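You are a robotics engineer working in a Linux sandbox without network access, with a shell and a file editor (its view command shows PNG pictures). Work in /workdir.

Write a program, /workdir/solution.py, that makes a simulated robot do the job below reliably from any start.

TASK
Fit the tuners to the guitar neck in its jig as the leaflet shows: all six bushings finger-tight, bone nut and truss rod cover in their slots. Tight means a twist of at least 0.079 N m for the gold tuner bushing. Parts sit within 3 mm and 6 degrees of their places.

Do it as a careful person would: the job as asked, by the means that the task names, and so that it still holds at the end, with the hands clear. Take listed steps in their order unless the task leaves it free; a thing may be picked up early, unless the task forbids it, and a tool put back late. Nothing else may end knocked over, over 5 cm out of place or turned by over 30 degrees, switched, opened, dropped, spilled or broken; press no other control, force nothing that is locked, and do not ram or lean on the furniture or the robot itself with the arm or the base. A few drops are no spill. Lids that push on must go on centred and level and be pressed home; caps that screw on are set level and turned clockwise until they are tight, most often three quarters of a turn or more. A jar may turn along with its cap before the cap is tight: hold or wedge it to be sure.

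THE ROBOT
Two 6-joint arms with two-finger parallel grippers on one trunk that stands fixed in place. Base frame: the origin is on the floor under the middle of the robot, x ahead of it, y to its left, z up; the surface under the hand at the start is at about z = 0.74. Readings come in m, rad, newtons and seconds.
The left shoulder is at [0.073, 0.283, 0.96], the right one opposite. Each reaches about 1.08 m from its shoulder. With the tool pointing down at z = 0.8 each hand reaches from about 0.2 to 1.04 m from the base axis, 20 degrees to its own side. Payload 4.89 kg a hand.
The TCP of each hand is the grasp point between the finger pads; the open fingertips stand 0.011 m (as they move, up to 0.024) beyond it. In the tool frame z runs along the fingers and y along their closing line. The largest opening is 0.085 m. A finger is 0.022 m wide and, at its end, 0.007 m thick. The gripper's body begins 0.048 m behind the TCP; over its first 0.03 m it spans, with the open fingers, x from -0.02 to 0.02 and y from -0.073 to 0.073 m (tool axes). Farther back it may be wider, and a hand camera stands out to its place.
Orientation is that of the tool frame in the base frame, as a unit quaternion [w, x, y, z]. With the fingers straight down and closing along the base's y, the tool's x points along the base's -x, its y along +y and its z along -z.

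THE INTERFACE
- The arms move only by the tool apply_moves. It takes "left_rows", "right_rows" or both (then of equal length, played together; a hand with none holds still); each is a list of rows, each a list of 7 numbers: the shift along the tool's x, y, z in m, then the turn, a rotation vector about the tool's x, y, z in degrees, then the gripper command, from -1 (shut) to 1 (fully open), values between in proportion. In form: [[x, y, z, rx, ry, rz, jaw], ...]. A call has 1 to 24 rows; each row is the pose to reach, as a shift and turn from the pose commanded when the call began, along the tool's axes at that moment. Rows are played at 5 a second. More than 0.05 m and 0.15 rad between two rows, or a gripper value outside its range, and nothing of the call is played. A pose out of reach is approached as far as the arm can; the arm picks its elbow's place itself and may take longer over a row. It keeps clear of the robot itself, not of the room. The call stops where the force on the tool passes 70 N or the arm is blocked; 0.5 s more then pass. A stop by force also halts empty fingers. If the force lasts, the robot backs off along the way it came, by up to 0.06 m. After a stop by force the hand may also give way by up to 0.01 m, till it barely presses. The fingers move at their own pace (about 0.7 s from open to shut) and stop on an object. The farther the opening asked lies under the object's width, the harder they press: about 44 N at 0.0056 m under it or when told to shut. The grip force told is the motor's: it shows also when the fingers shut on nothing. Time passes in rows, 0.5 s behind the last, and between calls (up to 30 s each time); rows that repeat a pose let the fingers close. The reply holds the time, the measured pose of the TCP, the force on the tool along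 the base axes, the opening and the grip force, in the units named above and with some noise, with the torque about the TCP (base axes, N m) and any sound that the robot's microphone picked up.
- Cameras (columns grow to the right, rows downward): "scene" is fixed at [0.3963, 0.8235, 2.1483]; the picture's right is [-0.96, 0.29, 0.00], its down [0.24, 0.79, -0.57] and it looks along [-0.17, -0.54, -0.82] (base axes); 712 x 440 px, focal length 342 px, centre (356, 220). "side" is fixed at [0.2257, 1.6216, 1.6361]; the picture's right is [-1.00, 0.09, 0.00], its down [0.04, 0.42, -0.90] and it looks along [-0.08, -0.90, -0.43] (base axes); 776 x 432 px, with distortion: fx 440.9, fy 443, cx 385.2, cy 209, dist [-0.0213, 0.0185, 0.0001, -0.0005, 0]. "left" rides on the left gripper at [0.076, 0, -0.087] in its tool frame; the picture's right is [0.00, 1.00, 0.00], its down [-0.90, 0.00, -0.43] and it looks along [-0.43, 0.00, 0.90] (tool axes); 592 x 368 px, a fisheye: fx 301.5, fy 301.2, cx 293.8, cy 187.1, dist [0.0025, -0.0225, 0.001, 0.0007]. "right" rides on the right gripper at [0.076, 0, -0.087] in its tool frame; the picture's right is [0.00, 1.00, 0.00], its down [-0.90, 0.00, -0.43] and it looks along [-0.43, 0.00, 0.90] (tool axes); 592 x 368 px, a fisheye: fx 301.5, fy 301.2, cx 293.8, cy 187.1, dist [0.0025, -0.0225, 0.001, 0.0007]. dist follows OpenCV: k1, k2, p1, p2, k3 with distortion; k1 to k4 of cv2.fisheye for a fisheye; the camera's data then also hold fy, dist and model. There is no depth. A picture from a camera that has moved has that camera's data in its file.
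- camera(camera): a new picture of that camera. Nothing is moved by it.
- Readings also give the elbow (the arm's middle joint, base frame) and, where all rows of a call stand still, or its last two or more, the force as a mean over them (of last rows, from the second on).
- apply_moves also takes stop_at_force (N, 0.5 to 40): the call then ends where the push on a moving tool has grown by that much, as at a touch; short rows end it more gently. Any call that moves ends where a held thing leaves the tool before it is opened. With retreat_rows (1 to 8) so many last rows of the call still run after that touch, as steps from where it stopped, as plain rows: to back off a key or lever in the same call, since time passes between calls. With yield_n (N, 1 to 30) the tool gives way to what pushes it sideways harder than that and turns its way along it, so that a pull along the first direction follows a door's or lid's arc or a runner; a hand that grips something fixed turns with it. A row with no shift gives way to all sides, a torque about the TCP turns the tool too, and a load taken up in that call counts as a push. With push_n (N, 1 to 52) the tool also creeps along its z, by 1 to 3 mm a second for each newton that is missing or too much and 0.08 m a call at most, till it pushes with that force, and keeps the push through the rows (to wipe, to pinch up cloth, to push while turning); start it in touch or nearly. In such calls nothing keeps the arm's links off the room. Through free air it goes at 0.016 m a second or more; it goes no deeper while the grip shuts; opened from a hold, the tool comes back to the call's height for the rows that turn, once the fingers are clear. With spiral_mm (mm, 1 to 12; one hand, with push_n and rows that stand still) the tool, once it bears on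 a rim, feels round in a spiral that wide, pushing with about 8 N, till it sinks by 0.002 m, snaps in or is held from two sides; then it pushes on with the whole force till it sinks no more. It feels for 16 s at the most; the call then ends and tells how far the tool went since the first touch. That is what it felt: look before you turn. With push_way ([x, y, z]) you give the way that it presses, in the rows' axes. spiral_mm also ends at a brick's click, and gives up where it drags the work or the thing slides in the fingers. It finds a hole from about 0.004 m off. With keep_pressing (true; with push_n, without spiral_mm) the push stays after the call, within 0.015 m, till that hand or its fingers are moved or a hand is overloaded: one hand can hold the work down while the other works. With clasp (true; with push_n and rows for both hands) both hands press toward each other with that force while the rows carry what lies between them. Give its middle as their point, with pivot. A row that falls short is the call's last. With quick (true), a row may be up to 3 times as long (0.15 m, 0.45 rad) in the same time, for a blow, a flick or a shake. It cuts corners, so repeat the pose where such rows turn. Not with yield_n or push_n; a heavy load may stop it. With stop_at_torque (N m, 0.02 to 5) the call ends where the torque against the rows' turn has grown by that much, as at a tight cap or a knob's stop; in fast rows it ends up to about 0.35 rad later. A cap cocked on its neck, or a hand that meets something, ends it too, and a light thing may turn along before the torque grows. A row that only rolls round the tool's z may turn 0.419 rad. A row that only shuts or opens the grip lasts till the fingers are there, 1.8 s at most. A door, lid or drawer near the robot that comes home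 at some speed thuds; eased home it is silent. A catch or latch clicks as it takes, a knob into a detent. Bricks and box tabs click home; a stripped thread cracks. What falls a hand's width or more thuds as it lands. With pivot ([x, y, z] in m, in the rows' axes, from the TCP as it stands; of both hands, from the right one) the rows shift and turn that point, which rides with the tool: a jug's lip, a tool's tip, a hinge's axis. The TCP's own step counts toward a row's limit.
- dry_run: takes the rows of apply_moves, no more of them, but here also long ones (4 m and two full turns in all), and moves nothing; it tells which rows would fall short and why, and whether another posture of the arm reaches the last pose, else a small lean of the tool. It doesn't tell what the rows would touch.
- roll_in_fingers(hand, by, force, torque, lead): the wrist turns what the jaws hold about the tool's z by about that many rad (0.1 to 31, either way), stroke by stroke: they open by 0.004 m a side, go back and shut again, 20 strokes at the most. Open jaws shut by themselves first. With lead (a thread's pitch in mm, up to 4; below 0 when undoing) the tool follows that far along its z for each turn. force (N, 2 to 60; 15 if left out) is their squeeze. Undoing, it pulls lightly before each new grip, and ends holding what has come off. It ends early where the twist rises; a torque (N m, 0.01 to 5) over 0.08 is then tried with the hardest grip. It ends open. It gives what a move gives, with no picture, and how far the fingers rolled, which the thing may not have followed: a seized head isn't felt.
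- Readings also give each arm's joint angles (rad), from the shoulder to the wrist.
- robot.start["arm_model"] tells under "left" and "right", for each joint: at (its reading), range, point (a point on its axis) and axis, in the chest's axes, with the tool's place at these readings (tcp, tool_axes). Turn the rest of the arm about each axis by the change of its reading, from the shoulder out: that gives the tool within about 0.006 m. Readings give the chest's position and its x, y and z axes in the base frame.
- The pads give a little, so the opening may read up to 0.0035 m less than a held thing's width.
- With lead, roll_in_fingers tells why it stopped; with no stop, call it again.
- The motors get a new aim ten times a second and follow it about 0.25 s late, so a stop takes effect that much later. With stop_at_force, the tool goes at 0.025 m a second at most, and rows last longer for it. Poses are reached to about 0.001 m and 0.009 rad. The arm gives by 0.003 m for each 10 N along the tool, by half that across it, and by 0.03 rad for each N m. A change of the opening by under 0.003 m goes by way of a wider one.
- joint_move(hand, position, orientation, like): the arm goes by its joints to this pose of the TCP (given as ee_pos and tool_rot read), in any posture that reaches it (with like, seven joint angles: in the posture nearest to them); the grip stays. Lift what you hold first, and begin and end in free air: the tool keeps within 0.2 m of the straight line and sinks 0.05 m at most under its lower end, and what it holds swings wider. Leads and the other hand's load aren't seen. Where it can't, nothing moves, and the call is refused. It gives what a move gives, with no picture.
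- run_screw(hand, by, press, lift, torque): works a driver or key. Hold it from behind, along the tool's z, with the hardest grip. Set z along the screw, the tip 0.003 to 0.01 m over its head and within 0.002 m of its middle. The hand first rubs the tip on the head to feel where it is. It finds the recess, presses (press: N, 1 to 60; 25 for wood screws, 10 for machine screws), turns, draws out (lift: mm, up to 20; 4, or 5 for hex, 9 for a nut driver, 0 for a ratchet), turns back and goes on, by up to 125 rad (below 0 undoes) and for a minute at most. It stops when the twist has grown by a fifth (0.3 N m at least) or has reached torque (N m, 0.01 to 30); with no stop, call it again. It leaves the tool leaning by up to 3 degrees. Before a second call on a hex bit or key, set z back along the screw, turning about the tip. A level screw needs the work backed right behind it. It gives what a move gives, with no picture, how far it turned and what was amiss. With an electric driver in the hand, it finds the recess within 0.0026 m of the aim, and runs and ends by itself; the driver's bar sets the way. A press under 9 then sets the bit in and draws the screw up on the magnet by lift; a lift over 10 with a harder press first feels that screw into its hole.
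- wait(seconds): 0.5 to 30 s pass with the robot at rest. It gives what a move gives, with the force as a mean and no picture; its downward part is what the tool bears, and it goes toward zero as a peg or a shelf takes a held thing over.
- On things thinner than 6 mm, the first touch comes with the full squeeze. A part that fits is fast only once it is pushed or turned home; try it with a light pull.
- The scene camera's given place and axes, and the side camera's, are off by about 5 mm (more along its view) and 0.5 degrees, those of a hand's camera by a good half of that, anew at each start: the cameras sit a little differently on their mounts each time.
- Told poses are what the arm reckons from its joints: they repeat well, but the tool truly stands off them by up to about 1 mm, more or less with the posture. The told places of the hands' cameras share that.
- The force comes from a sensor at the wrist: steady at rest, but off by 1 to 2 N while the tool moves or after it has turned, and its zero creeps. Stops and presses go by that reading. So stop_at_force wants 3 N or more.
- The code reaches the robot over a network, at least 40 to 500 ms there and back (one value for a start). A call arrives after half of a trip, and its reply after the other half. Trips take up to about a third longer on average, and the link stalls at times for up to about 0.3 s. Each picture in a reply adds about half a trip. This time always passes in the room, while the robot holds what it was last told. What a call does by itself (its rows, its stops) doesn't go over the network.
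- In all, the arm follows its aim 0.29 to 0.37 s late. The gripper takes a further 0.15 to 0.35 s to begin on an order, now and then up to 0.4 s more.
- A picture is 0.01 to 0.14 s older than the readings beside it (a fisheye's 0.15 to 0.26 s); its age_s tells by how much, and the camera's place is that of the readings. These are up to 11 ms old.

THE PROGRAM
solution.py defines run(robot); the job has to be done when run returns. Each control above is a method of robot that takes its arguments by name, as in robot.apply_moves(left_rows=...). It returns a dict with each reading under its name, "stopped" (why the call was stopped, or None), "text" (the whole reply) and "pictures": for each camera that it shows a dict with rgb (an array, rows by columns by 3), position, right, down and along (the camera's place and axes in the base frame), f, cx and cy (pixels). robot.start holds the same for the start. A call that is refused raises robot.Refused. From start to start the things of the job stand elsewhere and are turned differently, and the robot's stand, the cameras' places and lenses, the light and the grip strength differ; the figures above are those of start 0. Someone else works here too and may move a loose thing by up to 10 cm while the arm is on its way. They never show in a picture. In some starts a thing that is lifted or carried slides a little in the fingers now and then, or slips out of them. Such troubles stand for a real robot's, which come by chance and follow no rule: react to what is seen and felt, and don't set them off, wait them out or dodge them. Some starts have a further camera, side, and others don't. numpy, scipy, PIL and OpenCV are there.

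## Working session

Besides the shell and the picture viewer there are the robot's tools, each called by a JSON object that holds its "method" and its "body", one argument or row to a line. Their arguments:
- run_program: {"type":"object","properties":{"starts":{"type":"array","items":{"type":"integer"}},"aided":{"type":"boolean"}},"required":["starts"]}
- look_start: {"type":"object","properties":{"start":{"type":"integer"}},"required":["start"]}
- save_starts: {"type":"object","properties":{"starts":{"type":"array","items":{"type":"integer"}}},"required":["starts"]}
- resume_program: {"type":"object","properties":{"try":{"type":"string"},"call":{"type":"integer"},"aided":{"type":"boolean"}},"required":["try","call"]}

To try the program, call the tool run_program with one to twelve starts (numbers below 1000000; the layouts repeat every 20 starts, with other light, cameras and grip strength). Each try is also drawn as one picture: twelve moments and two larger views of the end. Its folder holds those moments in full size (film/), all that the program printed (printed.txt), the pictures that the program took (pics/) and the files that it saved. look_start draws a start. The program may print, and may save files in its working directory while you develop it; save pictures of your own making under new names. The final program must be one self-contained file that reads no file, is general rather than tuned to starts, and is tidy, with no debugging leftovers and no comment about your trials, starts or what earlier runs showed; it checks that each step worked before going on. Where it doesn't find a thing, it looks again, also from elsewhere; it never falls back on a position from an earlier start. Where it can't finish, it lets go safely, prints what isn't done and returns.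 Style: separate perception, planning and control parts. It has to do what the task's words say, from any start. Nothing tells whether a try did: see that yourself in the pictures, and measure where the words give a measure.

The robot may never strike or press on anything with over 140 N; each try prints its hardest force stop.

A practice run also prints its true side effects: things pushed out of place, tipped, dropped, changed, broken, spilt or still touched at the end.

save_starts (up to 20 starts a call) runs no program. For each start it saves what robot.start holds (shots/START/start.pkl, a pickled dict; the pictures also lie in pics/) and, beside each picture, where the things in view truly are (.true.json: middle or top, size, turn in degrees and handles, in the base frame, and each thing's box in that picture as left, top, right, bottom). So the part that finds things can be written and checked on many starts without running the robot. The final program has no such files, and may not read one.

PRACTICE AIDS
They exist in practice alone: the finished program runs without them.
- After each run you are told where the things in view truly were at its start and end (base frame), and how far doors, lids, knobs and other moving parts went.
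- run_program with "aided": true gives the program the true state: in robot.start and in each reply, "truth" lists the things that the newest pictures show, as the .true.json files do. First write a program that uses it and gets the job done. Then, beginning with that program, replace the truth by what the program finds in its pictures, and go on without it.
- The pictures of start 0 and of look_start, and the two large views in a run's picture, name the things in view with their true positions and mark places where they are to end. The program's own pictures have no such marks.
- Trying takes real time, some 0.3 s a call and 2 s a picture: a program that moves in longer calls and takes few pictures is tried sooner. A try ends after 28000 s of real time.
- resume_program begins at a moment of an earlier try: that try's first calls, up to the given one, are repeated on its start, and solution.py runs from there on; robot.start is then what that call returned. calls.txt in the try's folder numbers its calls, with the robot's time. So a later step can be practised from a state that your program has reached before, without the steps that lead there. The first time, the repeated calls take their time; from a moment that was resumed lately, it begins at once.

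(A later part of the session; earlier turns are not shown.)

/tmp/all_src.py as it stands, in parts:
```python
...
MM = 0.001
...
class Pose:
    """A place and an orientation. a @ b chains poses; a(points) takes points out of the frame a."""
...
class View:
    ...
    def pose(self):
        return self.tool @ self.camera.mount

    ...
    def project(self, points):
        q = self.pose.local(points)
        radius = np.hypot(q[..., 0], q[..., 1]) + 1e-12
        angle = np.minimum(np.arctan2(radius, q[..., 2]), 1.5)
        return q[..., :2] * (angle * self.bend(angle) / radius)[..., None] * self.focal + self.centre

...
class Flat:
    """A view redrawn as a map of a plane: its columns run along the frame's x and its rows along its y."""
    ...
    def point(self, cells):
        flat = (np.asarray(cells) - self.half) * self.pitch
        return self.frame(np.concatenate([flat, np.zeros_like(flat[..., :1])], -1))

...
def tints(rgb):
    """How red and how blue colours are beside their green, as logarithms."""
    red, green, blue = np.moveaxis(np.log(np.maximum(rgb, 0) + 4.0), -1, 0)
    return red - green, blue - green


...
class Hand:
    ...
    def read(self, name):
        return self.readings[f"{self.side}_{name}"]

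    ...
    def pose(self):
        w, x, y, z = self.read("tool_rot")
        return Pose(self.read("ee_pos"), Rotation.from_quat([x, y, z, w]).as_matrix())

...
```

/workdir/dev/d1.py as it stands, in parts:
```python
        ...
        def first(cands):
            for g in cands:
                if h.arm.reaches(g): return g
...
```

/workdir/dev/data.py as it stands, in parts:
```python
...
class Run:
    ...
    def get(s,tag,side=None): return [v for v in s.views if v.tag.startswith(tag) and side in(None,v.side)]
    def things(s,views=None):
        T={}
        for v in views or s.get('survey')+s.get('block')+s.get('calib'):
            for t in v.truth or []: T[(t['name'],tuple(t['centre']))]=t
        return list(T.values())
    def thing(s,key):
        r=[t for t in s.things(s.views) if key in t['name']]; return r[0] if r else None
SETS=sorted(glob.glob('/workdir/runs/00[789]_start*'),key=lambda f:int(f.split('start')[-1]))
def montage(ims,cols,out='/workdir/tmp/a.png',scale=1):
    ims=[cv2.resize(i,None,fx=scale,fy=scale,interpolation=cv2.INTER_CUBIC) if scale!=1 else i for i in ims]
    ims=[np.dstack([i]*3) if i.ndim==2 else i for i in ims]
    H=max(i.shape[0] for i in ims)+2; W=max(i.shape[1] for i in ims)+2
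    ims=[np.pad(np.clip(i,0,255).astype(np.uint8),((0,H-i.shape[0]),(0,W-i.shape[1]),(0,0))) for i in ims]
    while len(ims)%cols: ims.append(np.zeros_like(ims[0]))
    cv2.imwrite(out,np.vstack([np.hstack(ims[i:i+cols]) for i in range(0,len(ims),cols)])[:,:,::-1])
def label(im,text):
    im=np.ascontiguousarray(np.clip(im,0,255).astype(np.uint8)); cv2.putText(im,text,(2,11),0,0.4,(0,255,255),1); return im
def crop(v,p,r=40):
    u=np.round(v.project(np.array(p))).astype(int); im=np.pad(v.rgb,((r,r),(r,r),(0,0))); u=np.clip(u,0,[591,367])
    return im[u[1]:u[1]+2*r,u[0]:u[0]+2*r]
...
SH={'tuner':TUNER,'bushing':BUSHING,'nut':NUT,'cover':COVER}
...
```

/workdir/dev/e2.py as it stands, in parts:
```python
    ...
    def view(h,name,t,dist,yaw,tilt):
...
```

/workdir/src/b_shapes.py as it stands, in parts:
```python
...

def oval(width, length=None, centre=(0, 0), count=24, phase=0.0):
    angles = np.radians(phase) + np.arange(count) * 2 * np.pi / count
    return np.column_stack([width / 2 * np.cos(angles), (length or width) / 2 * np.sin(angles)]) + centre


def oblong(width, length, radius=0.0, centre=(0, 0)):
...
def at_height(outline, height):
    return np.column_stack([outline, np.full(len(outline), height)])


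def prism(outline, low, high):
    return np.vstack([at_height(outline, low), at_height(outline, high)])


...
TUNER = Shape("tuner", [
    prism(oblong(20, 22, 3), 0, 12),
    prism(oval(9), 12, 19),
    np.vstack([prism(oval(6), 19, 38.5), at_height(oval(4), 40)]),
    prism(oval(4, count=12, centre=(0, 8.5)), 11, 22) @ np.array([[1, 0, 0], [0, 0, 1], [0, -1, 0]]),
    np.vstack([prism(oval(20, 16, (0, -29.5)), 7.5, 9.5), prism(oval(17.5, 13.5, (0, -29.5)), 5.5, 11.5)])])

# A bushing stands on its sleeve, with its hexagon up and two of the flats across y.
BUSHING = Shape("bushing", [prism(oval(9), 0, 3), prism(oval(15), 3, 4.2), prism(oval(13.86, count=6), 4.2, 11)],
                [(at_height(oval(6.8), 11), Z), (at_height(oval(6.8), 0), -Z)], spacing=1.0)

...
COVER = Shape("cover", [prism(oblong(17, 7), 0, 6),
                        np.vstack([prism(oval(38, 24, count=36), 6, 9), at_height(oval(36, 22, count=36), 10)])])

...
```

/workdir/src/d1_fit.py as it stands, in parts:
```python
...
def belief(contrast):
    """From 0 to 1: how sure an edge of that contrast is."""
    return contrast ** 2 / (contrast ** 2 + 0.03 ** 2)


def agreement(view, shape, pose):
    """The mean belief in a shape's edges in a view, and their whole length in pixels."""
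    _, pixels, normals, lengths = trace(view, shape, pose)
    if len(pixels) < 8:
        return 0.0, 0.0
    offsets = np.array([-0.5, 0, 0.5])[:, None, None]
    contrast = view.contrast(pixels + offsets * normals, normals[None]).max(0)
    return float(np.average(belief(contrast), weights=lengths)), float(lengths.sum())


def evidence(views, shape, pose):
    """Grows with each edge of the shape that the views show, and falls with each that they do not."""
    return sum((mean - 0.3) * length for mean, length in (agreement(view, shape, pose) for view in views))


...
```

View /workdir/tmp/a.png

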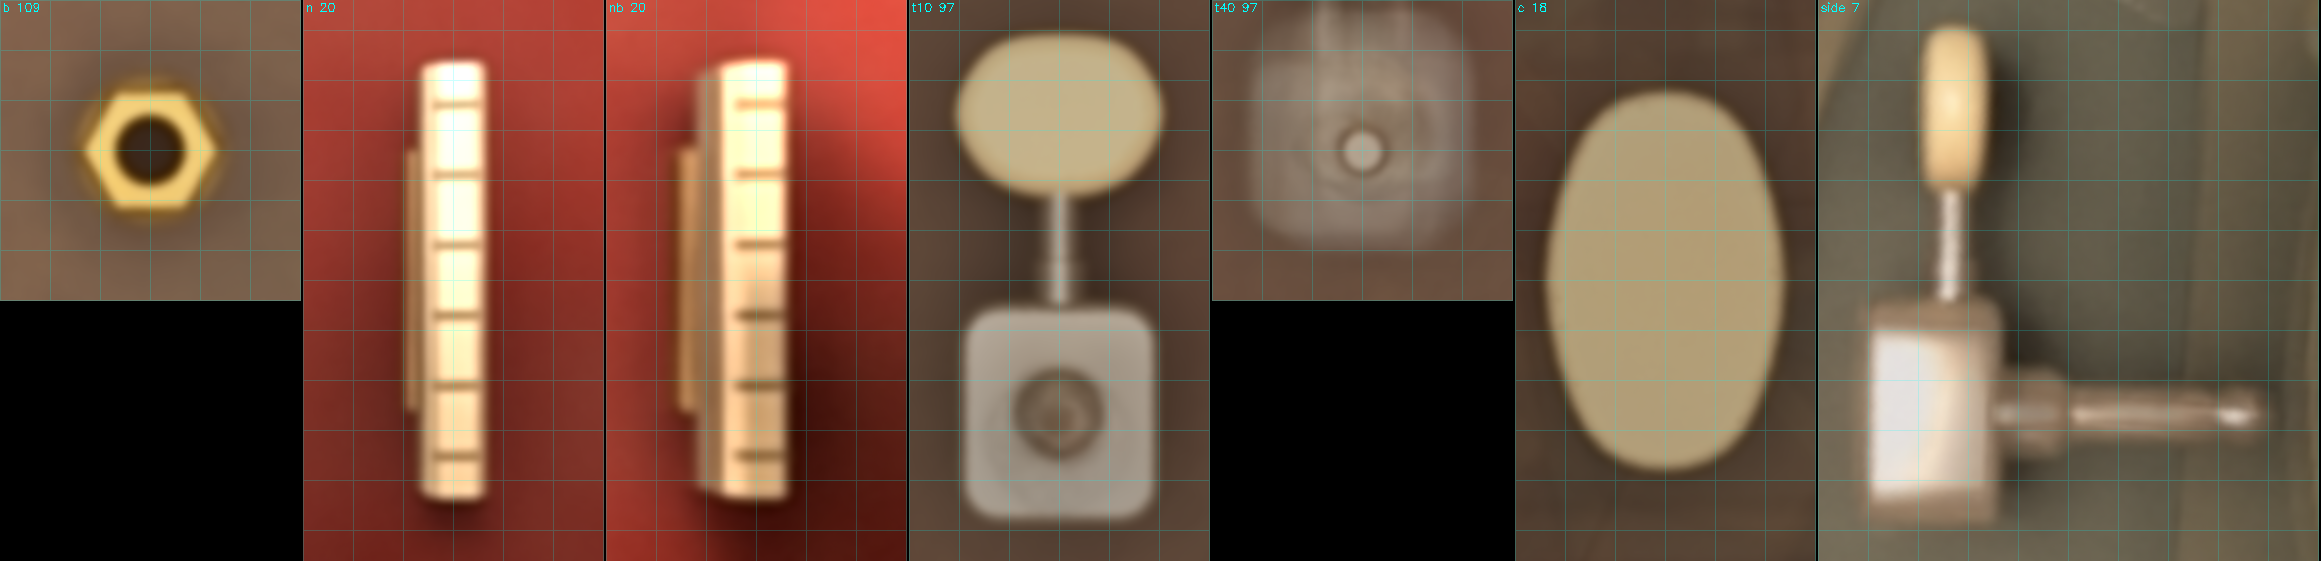

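```bash
cd /workdir && python - <<'E'
s=open('src/b_shapes.py').read()
s=s.replace('''def oval(width, length=None, centre=(0, 0), count=24, phase=0.0):
    angles = np.radians(phase) + np.arange(count) * 2 * np.pi / count
    return np.column_stack([width / 2 * np.cos(angles), (length or width) / 2 * np.sin(angles)]) + centre
''','''def oval(width, length=None, centre=(0, 0), count=24, fullness=2.0):
    angles = np.arange(count) * 2 * np.pi / count
    ring = np.column_stack([np.cos(angles), np.sin(angles)])
    ring /= np.linalg.norm(ring, ord=fullness, axis=1, keepdims=True)
    return ring * (width / 2, (length or width) / 2) + centre
''')
s=s.replace('''    prism(oblong(20, 22, 3), 0, 12),''','''    np.vstack([prism(oblong(20, 22, 3.5), 0, 2), at_height(oblong(19.3, 21.3, 3.3), 12)]),''')
s=s.replace("prism(oval(4, count=12, centre=(0, 8.5)), 11, 22)","prism(oval(4, count=12, centre=(0, 8)), 10.5, 22)")
s=s.replace('''np.vstack([prism(oval(20, 16, (0, -29.5)), 7.5, 9.5), prism(oval(17.5, 13.5, (0, -29.5)), 5.5, 11.5)])])''','''np.vstack([prism(oval(20.6, 16.2, (0, -29.5), fullness=2.25), 7, 9),
               prism(oval(18.4, 14, (0, -29.5), fullness=2.25), 5, 11)])])''')
s=s.replace('''np.vstack([prism(oval(38, 24, count=36), 6, 9), at_height(oval(36, 22, count=36), 10)])])''','''np.vstack([prism(oval(38, 24, count=36, fullness=2.2), 6, 8.5),
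                                   prism(oval(35, 21, count=36, fullness=2.2), 6, 10)])])''')
s=s.replace("prism(oval(13.86, count=6), 4.2, 11)]","prism(oval(13.6, count=6), 4.2, 11)]").replace("oval(6.8)","oval(7)")
open('src/b_shapes.py','w').write(s)
s=open('src/d1_fit.py').read()
s=s.replace('''    offsets = np.array([-0.5, 0, 0.5])[:, None, None]
    contrast = view.contrast(pixels + offsets * normals, normals[None]).max(0)
    return float(np.average(belief(contrast), weights=lengths)), float(lengths.sum())''','''    offsets = np.linspace(-2, 2, 17)
    contrast = view.contrast(pixels + offsets[:, None, None] * normals, normals[None])
    beliefs = belief(contrast.max(0)) * np.exp(-(offsets[contrast.argmax(0)] / 0.9) ** 2 / 2)
    return float(np.average(beliefs, weights=lengths)), float(lengths.sum())''')
s=s.replace("(mean - 0.3) * length","(mean - 0.2) * length")
open('src/d1_fit.py','w').write(s)
E
cat >> src/d3_parts.py <<'E'


def blobs(image, flat, radius):
    """The round bright spots of a map, as (strength, place), strongest first."""
    width = radius / flat.pitch
    free = flat.free.astype(np.float32)
    cover = cv2.GaussianBlur(free, (0, 0), width)
    smooth = cv2.GaussianBlur(image * free, (0, 0), width) / (cover + 1e-6)
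    xx, xy, yy = (cv2.Sobel(smooth, -1, dx, 2 - dx, scale=width ** 2 / 4) for dx in (2, 1, 0))
    strength = -(xx + yy) / 2 - 0.7 * np.hypot((xx - yy) / 2, xy)
    peaks = (strength == cv2.dilate(strength, np.ones((13, 13), np.uint8))) & (cover > 0.9) & (strength > 0.01)
    return sorted(((strength[row, column], flat.point((column, row))) for row, column in np.argwhere(peaks)),
                  key=lambda spot: -spot[0])
E
cat > /tmp/t.py <<'E'
exec(open('/workdir/dev/data.py').read())
res={}; ims=[]
for f in SETS:
    r=Run(f); sv=r.get('survey'); nut=r.thing('nut'); tr=np.array(nut['centre'])+[0.136,-0.036,0]
    T=[t for t in r.things(sv+r.get('top')) if t['name'].split()[-1] in SH]
    C={'gold':[],'pale':[]}
    for v in sv:
        fl=Flat(v,Pose([v.pose.p[0]+0.085,v.pose.p[1],0.75]),(0.28,0.46),MM); red,blue=tints(fl.rgb)
        ok=lambda p: tr[0]-0.225<p[0]<tr[0]+0.27 and p[1]<0.48
        C['gold']+=[c for c in blobs(-blue,fl,4.5*MM) if ok(c[1])]
        C['pale']+=[c for c in blobs(np.log(fl.rgb[...,1:].sum(2)+20),fl,5*MM) if ok(c[1])]
    for key,l in C.items():
        m=[]
        for s,p in sorted(l,key=lambda c:-c[0]):
            if all(np.linalg.norm(p-q)>0.012 for _,q in m): m.append((s,p))
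        out=[]
        for t in T:
            k=t['name'].split()[-1]
            if (k=='bushing')!=(key=='gold'): continue
            hit=[(i,round(float(s),3)) for i,(s,p) in enumerate(m) if np.linalg.norm(p[:2]-t['centre'][:2])<(0.012 if k!='tuner' else 0.024)+0.012*(k=='nut')]
            out.append((k[0],*(hit[0] if hit else (99,0))))
        print(r.start,key,sum(s>0.03 for s,_ in m),' '.join(f'{a}{b}:{c}' for a,b,c in sorted(out,key=lambda o:o[1])[-4:]),end=' | ')
    print()
E
python /tmp/t.py
```

```text
20 gold 81 b3:0.291 b6:0.276 b7:0.263 b8:0.257 | 20 pale 196 t8:0.22 n12:0.206 t13:0.203 c28:0.159 | 
21 gold 102 b2:0.293 b3:0.271 b7:0.259 b99:0 | 21 pale 199 t8:0.259 t15:0.207 n18:0.191 c99:0 | 
22 gold 87 b7:0.249 b8:0.235 b9:0.232 b99:0 | 22 pale 198 t7:0.206 t8:0.2 n10:0.193 c99:0 | 
23 gold 85 b8:0.269 b11:0.243 b12:0.21 b16:0.12 | 23 pale 204 t6:0.246 t7:0.24 t13:0.21 c28:0.151 | 
24 gold 76 b4:0.32 b7:0.288 b8:0.27 b9:0.252 | 24 pale 200 t8:0.22 n10:0.21 c16:0.171 t99:0 | 
25 gold 78 b9:0.224 b10:0.208 b18:0.092 b54:0.038 | 25 pale 194 n8:0.205 t9:0.204 t15:0.183 c99:0 | 
26 gold 65 b6:0.252 b7:0.249 b11:0.16 b12:0.145 | 26 pale 173 t8:0.265 t14:0.222 t15:0.221 t19:0.179 | 
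27 gold 68 b6:0.241 b8:0.229 b9:0.224 b99:0 | 27 pale 176 t10:0.216 t11:0.207 n12:0.203 c20:0.169 | 
28 gold 73 b5:0.29 b6:0.281 b9:0.238 b99:0 | 28 pale 166 t6:0.221 t7:0.214 n8:0.209 c15:0.175 | 
29 gold 93 b5:0.272 b7:0.261 b10:0.219 b99:0 | 29 pale 184 t9:0.218 t10:0.218 t12:0.198 c99:0 | 
30 gold 91 b5:0.26 b6:0.248 b8:0.24 b128:0.023 | 30 pale 173 n10:0.214 t13:0.2 c99:0 t281:0.019 | 
31 gold 64 b4:0.293 b5:0.288 b10:0.243 b11:0.234 | 31 pale 179 t6:0.251 t9:0.222 t11:0.22 t21:0.156 | 
32 gold 73 b9:0.253 b10:0.249 b53:0.04 b54:0.04 | 32 pale 197 n6:0.254 t7:0.245 t11:0.228 t13:0.207 | 
33 gold 97 b6:0.269 b7:0.266 b11:0.249 b99:0.029 | 33 pale 209 n9:0.233 t13:0.216 t17:0.205 t99:0 | 
34 gold 93 b5:0.254 b7:0.237 b8:0.228 b13:0.209 | 34 pale 191 t9:0.211 t11:0.208 t13:0.202 c35:0.131 | 
35 gold 79 b7:0.28 b8:0.275 b10:0.264 b12:0.236 | 35 pale 179 t4:0.222 t5:0.221 t6:0.211 c9:0.205 | 
36 gold 88 b5:0.264 b10:0.225 b12:0.212 b99:0 | 36 pale 207 t5:0.207 t7:0.202 t14:0.173 c63:0.083 | 
37 gold 79 b8:0.238 b9:0.238 b10:0.233 b11:0.22 | 37 pale 174 t7:0.229 t8:0.214 t10:0.211 t11:0.203 | 
38 gold 99 b5:0.266 b6:0.259 b9:0.227 b17:0.11 | 38 pale 191 t11:0.214 t12:0.213 t14:0.21 t284:0.02 | 
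39 gold 57 b6:0.252 b9:0.237 b14:0.207 b15:0.158 | 39 pale 203 t12:0.206 t13:0.206 t19:0.19 c25:0.143 | 
```

```bash
cd /workdir && cat > /tmp/t.py <<'E'
exec(open('/workdir/dev/data.py').read())
ims=[]; rel=[]
for f in SETS:
    r=Run(f); sv=r.get('survey'); nut=r.thing('nut'); tr=np.array(nut['centre'])+[0.136,-0.036,0]
    T=[t for t in r.things(sv) if t['name'].split()[-1] in SH]
    if len(T)!=14: print(r.start,'seen',len(T))
    C=[]
    for v in sv:
        fl=Flat(v,Pose([v.pose.p[0]+0.085,v.pose.p[1],0.75]),(0.28,0.46),MM); red,blue=tints(fl.rgb)
        C+=blobs(-blue,fl,4.5*MM)
    for t in T:
        rel.append(np.array(t['centre'][:2])-tr[:2])
        if 'bushing' not in t['name']: continue
        s=max([s for s,p in C if np.linalg.norm(p[:2]-t['centre'][:2])<0.012]+[0])
        if s<0.17:
            print(r.start,t['centre'],rel[-1],round(float(s),3))
            vs=sorted(sv,key=lambda v:np.linalg.norm(v.pose.p+[0.08,0,0]-t['centre']))[:3]
            ims+=[label(cv2.resize(crop(v,t['centre'],20),None,fx=4,fy=4,interpolation=cv2.INTER_CUBIC),f"{r.start} {v.project(np.array(t['centre'])).round()}") for v in vs]
rel=np.array(rel); print(rel.min(0),rel.max(0))
montage(ims,12)
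E
python /tmp/t.py
```

```text
21 [0.968, 0.224, 0.745] [ 0.318 -0.013] 0.0
22 [0.91, 0.162, 0.745] [0.31  0.025] 0.0
23 [0.573, -0.063, 0.745] [-0.177 -0.3  ] 0.12
25 [0.474, -0.054, 0.745] [-0.176 -0.191] 0.038
25 [0.478, 0.183, 0.745] [-0.172  0.046] 0.092
26 [0.475, 0.074, 0.745] [-0.175 -0.213] 0.145
26 [0.509, 0.273, 0.755] [-0.141 -0.014] 0.16
27 [0.558, 0.022, 0.745] [-0.192 -0.215] 0.0
30 [0.403, 0.202, 0.745] [-0.197  0.015] 0.023
32 [0.567, -0.052, 0.745] [-0.183 -0.189] 0.04
32 [0.568, -0.151, 0.745] [-0.182 -0.288] 0.04
33 [0.371, 0.058, 0.745] [-0.179 -0.179] 0.029
36 [0.947, 0.292, 0.745] [0.297 0.105] 0.0
38 [0.419, 0.003, 0.745] [-0.181 -0.184] 0.11
39 [0.478, 0.216, 0.747] [-0.167 -0.018] 0.158
[-0.198 -0.367] [0.318 0.202]
```

View /workdir/tmp/a.png

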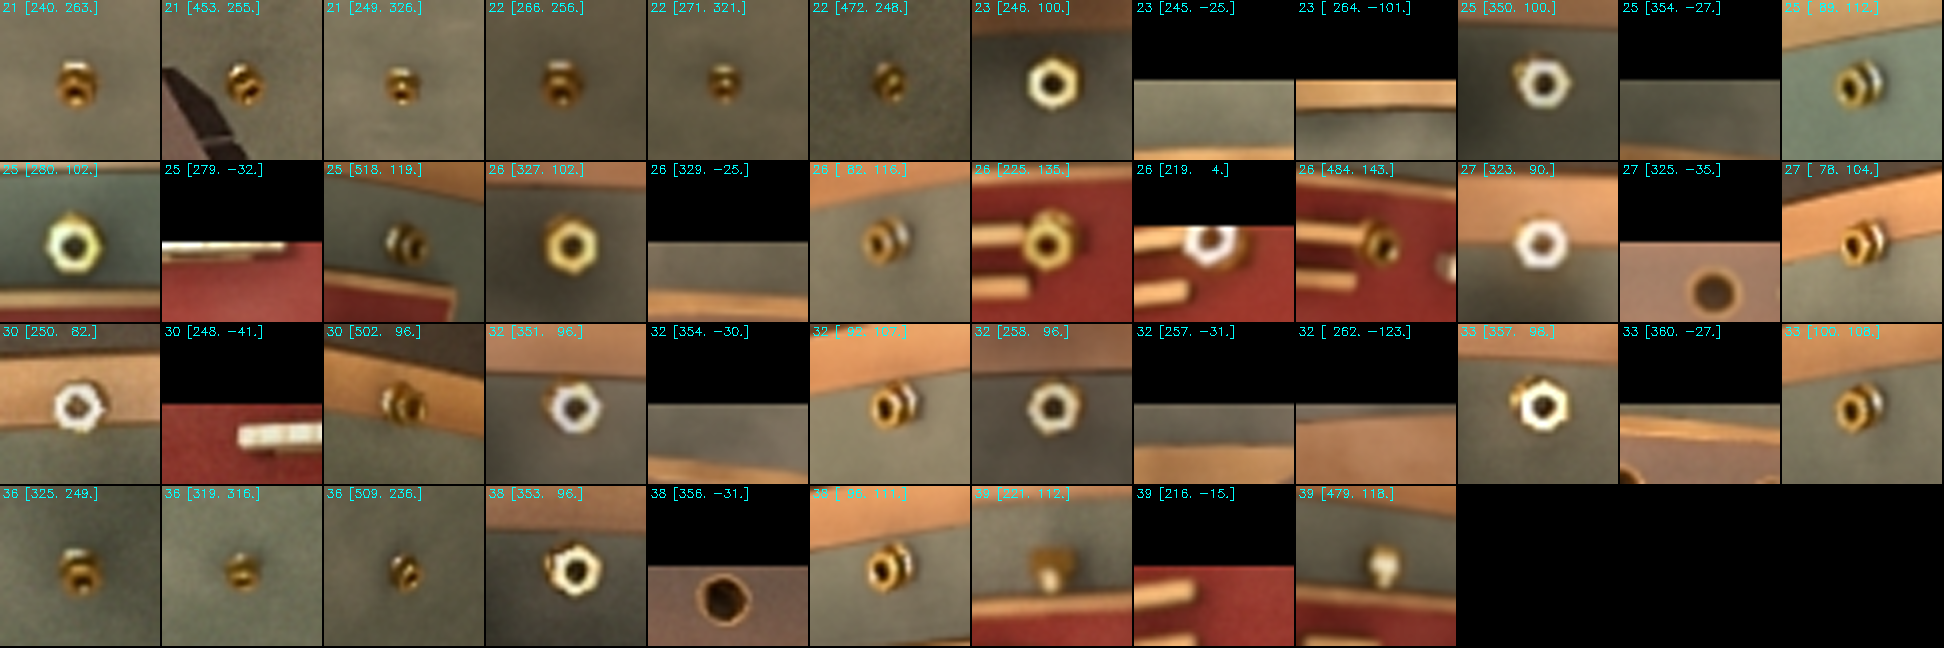

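```bash
cd /workdir && ls -la . src dev tmp runs | head -120 && wc -l src/* dev/*
```

```text
.:
total 52
drwxr-xr-x  9 agent agent  4096 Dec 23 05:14 .
drwxr-xr-x 22 root  root   4096 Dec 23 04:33 ..
drwxr-xr-x  2 agent agent  4096 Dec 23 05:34 dev
drwxr-xr-x  2 agent agent  4096 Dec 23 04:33 pics
drwxr-xr-x 29 agent agent  4096 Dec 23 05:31 runs
drwxr-xr-x 22 agent agent  4096 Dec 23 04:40 shots
-rw-r--r--  1 agent agent 14807 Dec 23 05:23 solution.py
drwxr-xr-x  2 agent agent  4096 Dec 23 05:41 src
drwxr-xr-x  3 agent agent  4096 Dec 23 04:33 start0
drwxr-xr-x  2 agent agent  4096 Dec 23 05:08 tmp

dev:
total 44
drwxr-xr-x 2 agent agent 4096 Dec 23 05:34 .
drwxr-xr-x 9 agent agent 4096 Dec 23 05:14 ..
-rw-r--r-- 1 agent agent 3020 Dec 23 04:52 base.py
-rw-r--r-- 1 agent agent 2338 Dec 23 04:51 cam.py
-rw-r--r-- 1 agent agent 3579 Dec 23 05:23 d1.py
-rw-r--r-- 1 agent agent 4075 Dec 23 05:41 data.py
-rw-r--r-- 1 agent agent  424 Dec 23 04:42 e1.py
-rw-r--r-- 1 agent agent 2433 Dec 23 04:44 e2.py
-rw-r--r-- 1 agent agent  825 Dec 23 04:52 e3.py
-rw-r--r-- 1 agent agent 2142 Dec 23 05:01 e4.py
-rw-r--r-- 1 agent agent 1035 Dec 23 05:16 rec.py

runs:
total 116
drwxr-xr-x 29 agent agent 4096 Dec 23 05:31 .
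drwxr-xr-x  9 agent agent 4096 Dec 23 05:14 ..
drwxr-xr-x  3 agent agent 4096 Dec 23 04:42 002_start1
drwxr-xr-x  4 agent agent 4096 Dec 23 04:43 003_start0
drwxr-xr-x  4 agent agent 4096 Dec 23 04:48 004_start0
drwxr-xr-x  4 agent agent 4096 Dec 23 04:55 005_start0
drwxr-xr-x  4 agent agent 4096 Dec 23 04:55 005_start2
drwxr-xr-x  4 agent agent 4096 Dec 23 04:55 005_start7
drwxr-xr-x  4 agent agent 4096 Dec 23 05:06 006_start0
drwxr-xr-x  4 agent agent 4096 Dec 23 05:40 007_start20
drwxr-xr-x  4 agent agent 4096 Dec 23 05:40 008_start21
drwxr-xr-x  4 agent agent 4096 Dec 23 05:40 008_start22
drwxr-xr-x  4 agent agent 4096 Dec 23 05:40 008_start23
drwxr-xr-x  4 agent agent 4096 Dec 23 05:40 008_start24
drwxr-xr-x  4 agent agent 4096 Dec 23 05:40 008_start25
drwxr-xr-x  4 agent agent 4096 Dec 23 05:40 008_start26
drwxr-xr-x  4 agent agent 4096 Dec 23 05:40 008_start27
drwxr-xr-x  4 agent agent 4096 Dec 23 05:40 008_start28
drwxr-xr-x  4 agent agent 4096 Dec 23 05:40 008_start29
drwxr-xr-x  4 agent agent 4096 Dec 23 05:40 008_start30
drwxr-xr-x  4 agent agent 4096 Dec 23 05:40 008_start31
drwxr-xr-x  4 agent agent 4096 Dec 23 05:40 008_start32
drwxr-xr-x  4 agent agent 4096 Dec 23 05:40 009_start33
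drwxr-xr-x  4 agent agent 4096 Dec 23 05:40 009_start34
drwxr-xr-x  4 agent agent 4096 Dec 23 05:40 009_start35
drwxr-xr-x  4 agent agent 4096 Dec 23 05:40 009_start36
drwxr-xr-x  4 agent agent 4096 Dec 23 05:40 009_start37
drwxr-xr-x  4 agent agent 4096 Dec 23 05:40 009_start38
drwxr-xr-x  4 agent agent 4096 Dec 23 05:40 009_start39

src:
total 56
drwxr-xr-x 2 agent agent 4096 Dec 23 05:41 .
drwxr-xr-x 9 agent agent 4096 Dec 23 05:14 ..
-rw-r--r-- 1 agent agent 2925 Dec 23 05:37 a_geometry.py
-rw-r--r-- 1 agent agent 7131 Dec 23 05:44 b_shapes.py
-rw-r--r-- 1 agent agent 5347 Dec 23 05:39 c_view.py
-rw-r--r-- 1 agent agent 5585 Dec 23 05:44 d1_fit.py
-rw-r--r-- 1 agent agent 4823 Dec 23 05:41 d2_bench.py
-rw-r--r-- 1 agent agent 2167 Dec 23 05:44 d3_parts.py
-rw-r--r-- 1 agent agent 2906 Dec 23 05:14 e_arm.py
-rw-r--r-- 1 agent agent 2520 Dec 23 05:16 g_hand.py

tmp:
total 13512
drwxr-xr-x 2 agent agent    4096 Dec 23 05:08 .
drwxr-xr-x 9 agent agent    4096 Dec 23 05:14 ..
-rw-r--r-- 1 agent agent  867404 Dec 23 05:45 a.png
-rw-r--r-- 1 agent agent 2157099 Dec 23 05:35 b.png
-rw-r--r-- 1 agent agent 1656987 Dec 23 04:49 c.png
-rw-r--r-- 1 agent agent     176 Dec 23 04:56 cal_0_left.npy
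-rw-r--r-- 1 agent agent     176 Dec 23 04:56 cal_0_right.npy
-rw-r--r-- 1 agent agent     176 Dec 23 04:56 cal_2_left.npy
-rw-r--r-- 1 agent agent     176 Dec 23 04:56 cal_2_right.npy
-rw-r--r-- 1 agent agent     176 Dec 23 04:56 cal_7_left.npy
-rw-r--r-- 1 agent agent     176 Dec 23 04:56 cal_7_right.npy
-rw-r--r-- 1 agent agent 1861424 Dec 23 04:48 d.png
-rw-r--r-- 1 agent agent 1358287 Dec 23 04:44 l0.png
-rw-r--r-- 1 agent agent 1407512 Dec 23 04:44 l1.png
-rw-r--r-- 1 agent agent 1467239 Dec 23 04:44 l2.png
-rw-r--r-- 1 agent agent 1487355 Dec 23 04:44 l3.png
-rw-r--r-- 1 agent agent 1477797 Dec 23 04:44 l4.png
-rw-r--r-- 1 agent agent     462 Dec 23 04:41 lay.py
-rw-r--r-- 1 agent agent     504 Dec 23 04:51 m1.py
-rw-r--r-- 1 agent agent     614 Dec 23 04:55 m2.py
-rw-r--r-- 1 agent agent    2426 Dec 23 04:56 m3.py
-rw-r--r-- 1 agent agent    2853 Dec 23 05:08 m3b.py
-rw-r--r-- 1 agent agent     495 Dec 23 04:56 m4.py
-rw-r--r-- 1 agent agent     970 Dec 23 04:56 m5.py
-rw-r--r-- 1 agent agent    1339 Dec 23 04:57 m6.py
-rw-r--r-- 1 agent agent     681 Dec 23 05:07 m7.py
-rw-r--r-- 1 agent agent     871 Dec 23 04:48 mont.py
-rw-r--r-- 1 agent agent     239 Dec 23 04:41 up.py
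   96 src/a_geometry.py
  145 src/b_shapes.py
  114 src/c_view.py
  104 src/d1_fit.py
   91 src/d2_bench.py
   43 src/d3_parts.py
   54 src/e_arm.py
   59 src/g_hand.py
   52 dev/base.py
   41 dev/cam.py
   64 dev/d1.py
   67 dev/data.py
    9 dev/e1.py
   54 dev/e2.py
   14 dev/e3.py
   38 dev/e4.py
   19 dev/rec.py
 1064 total
```

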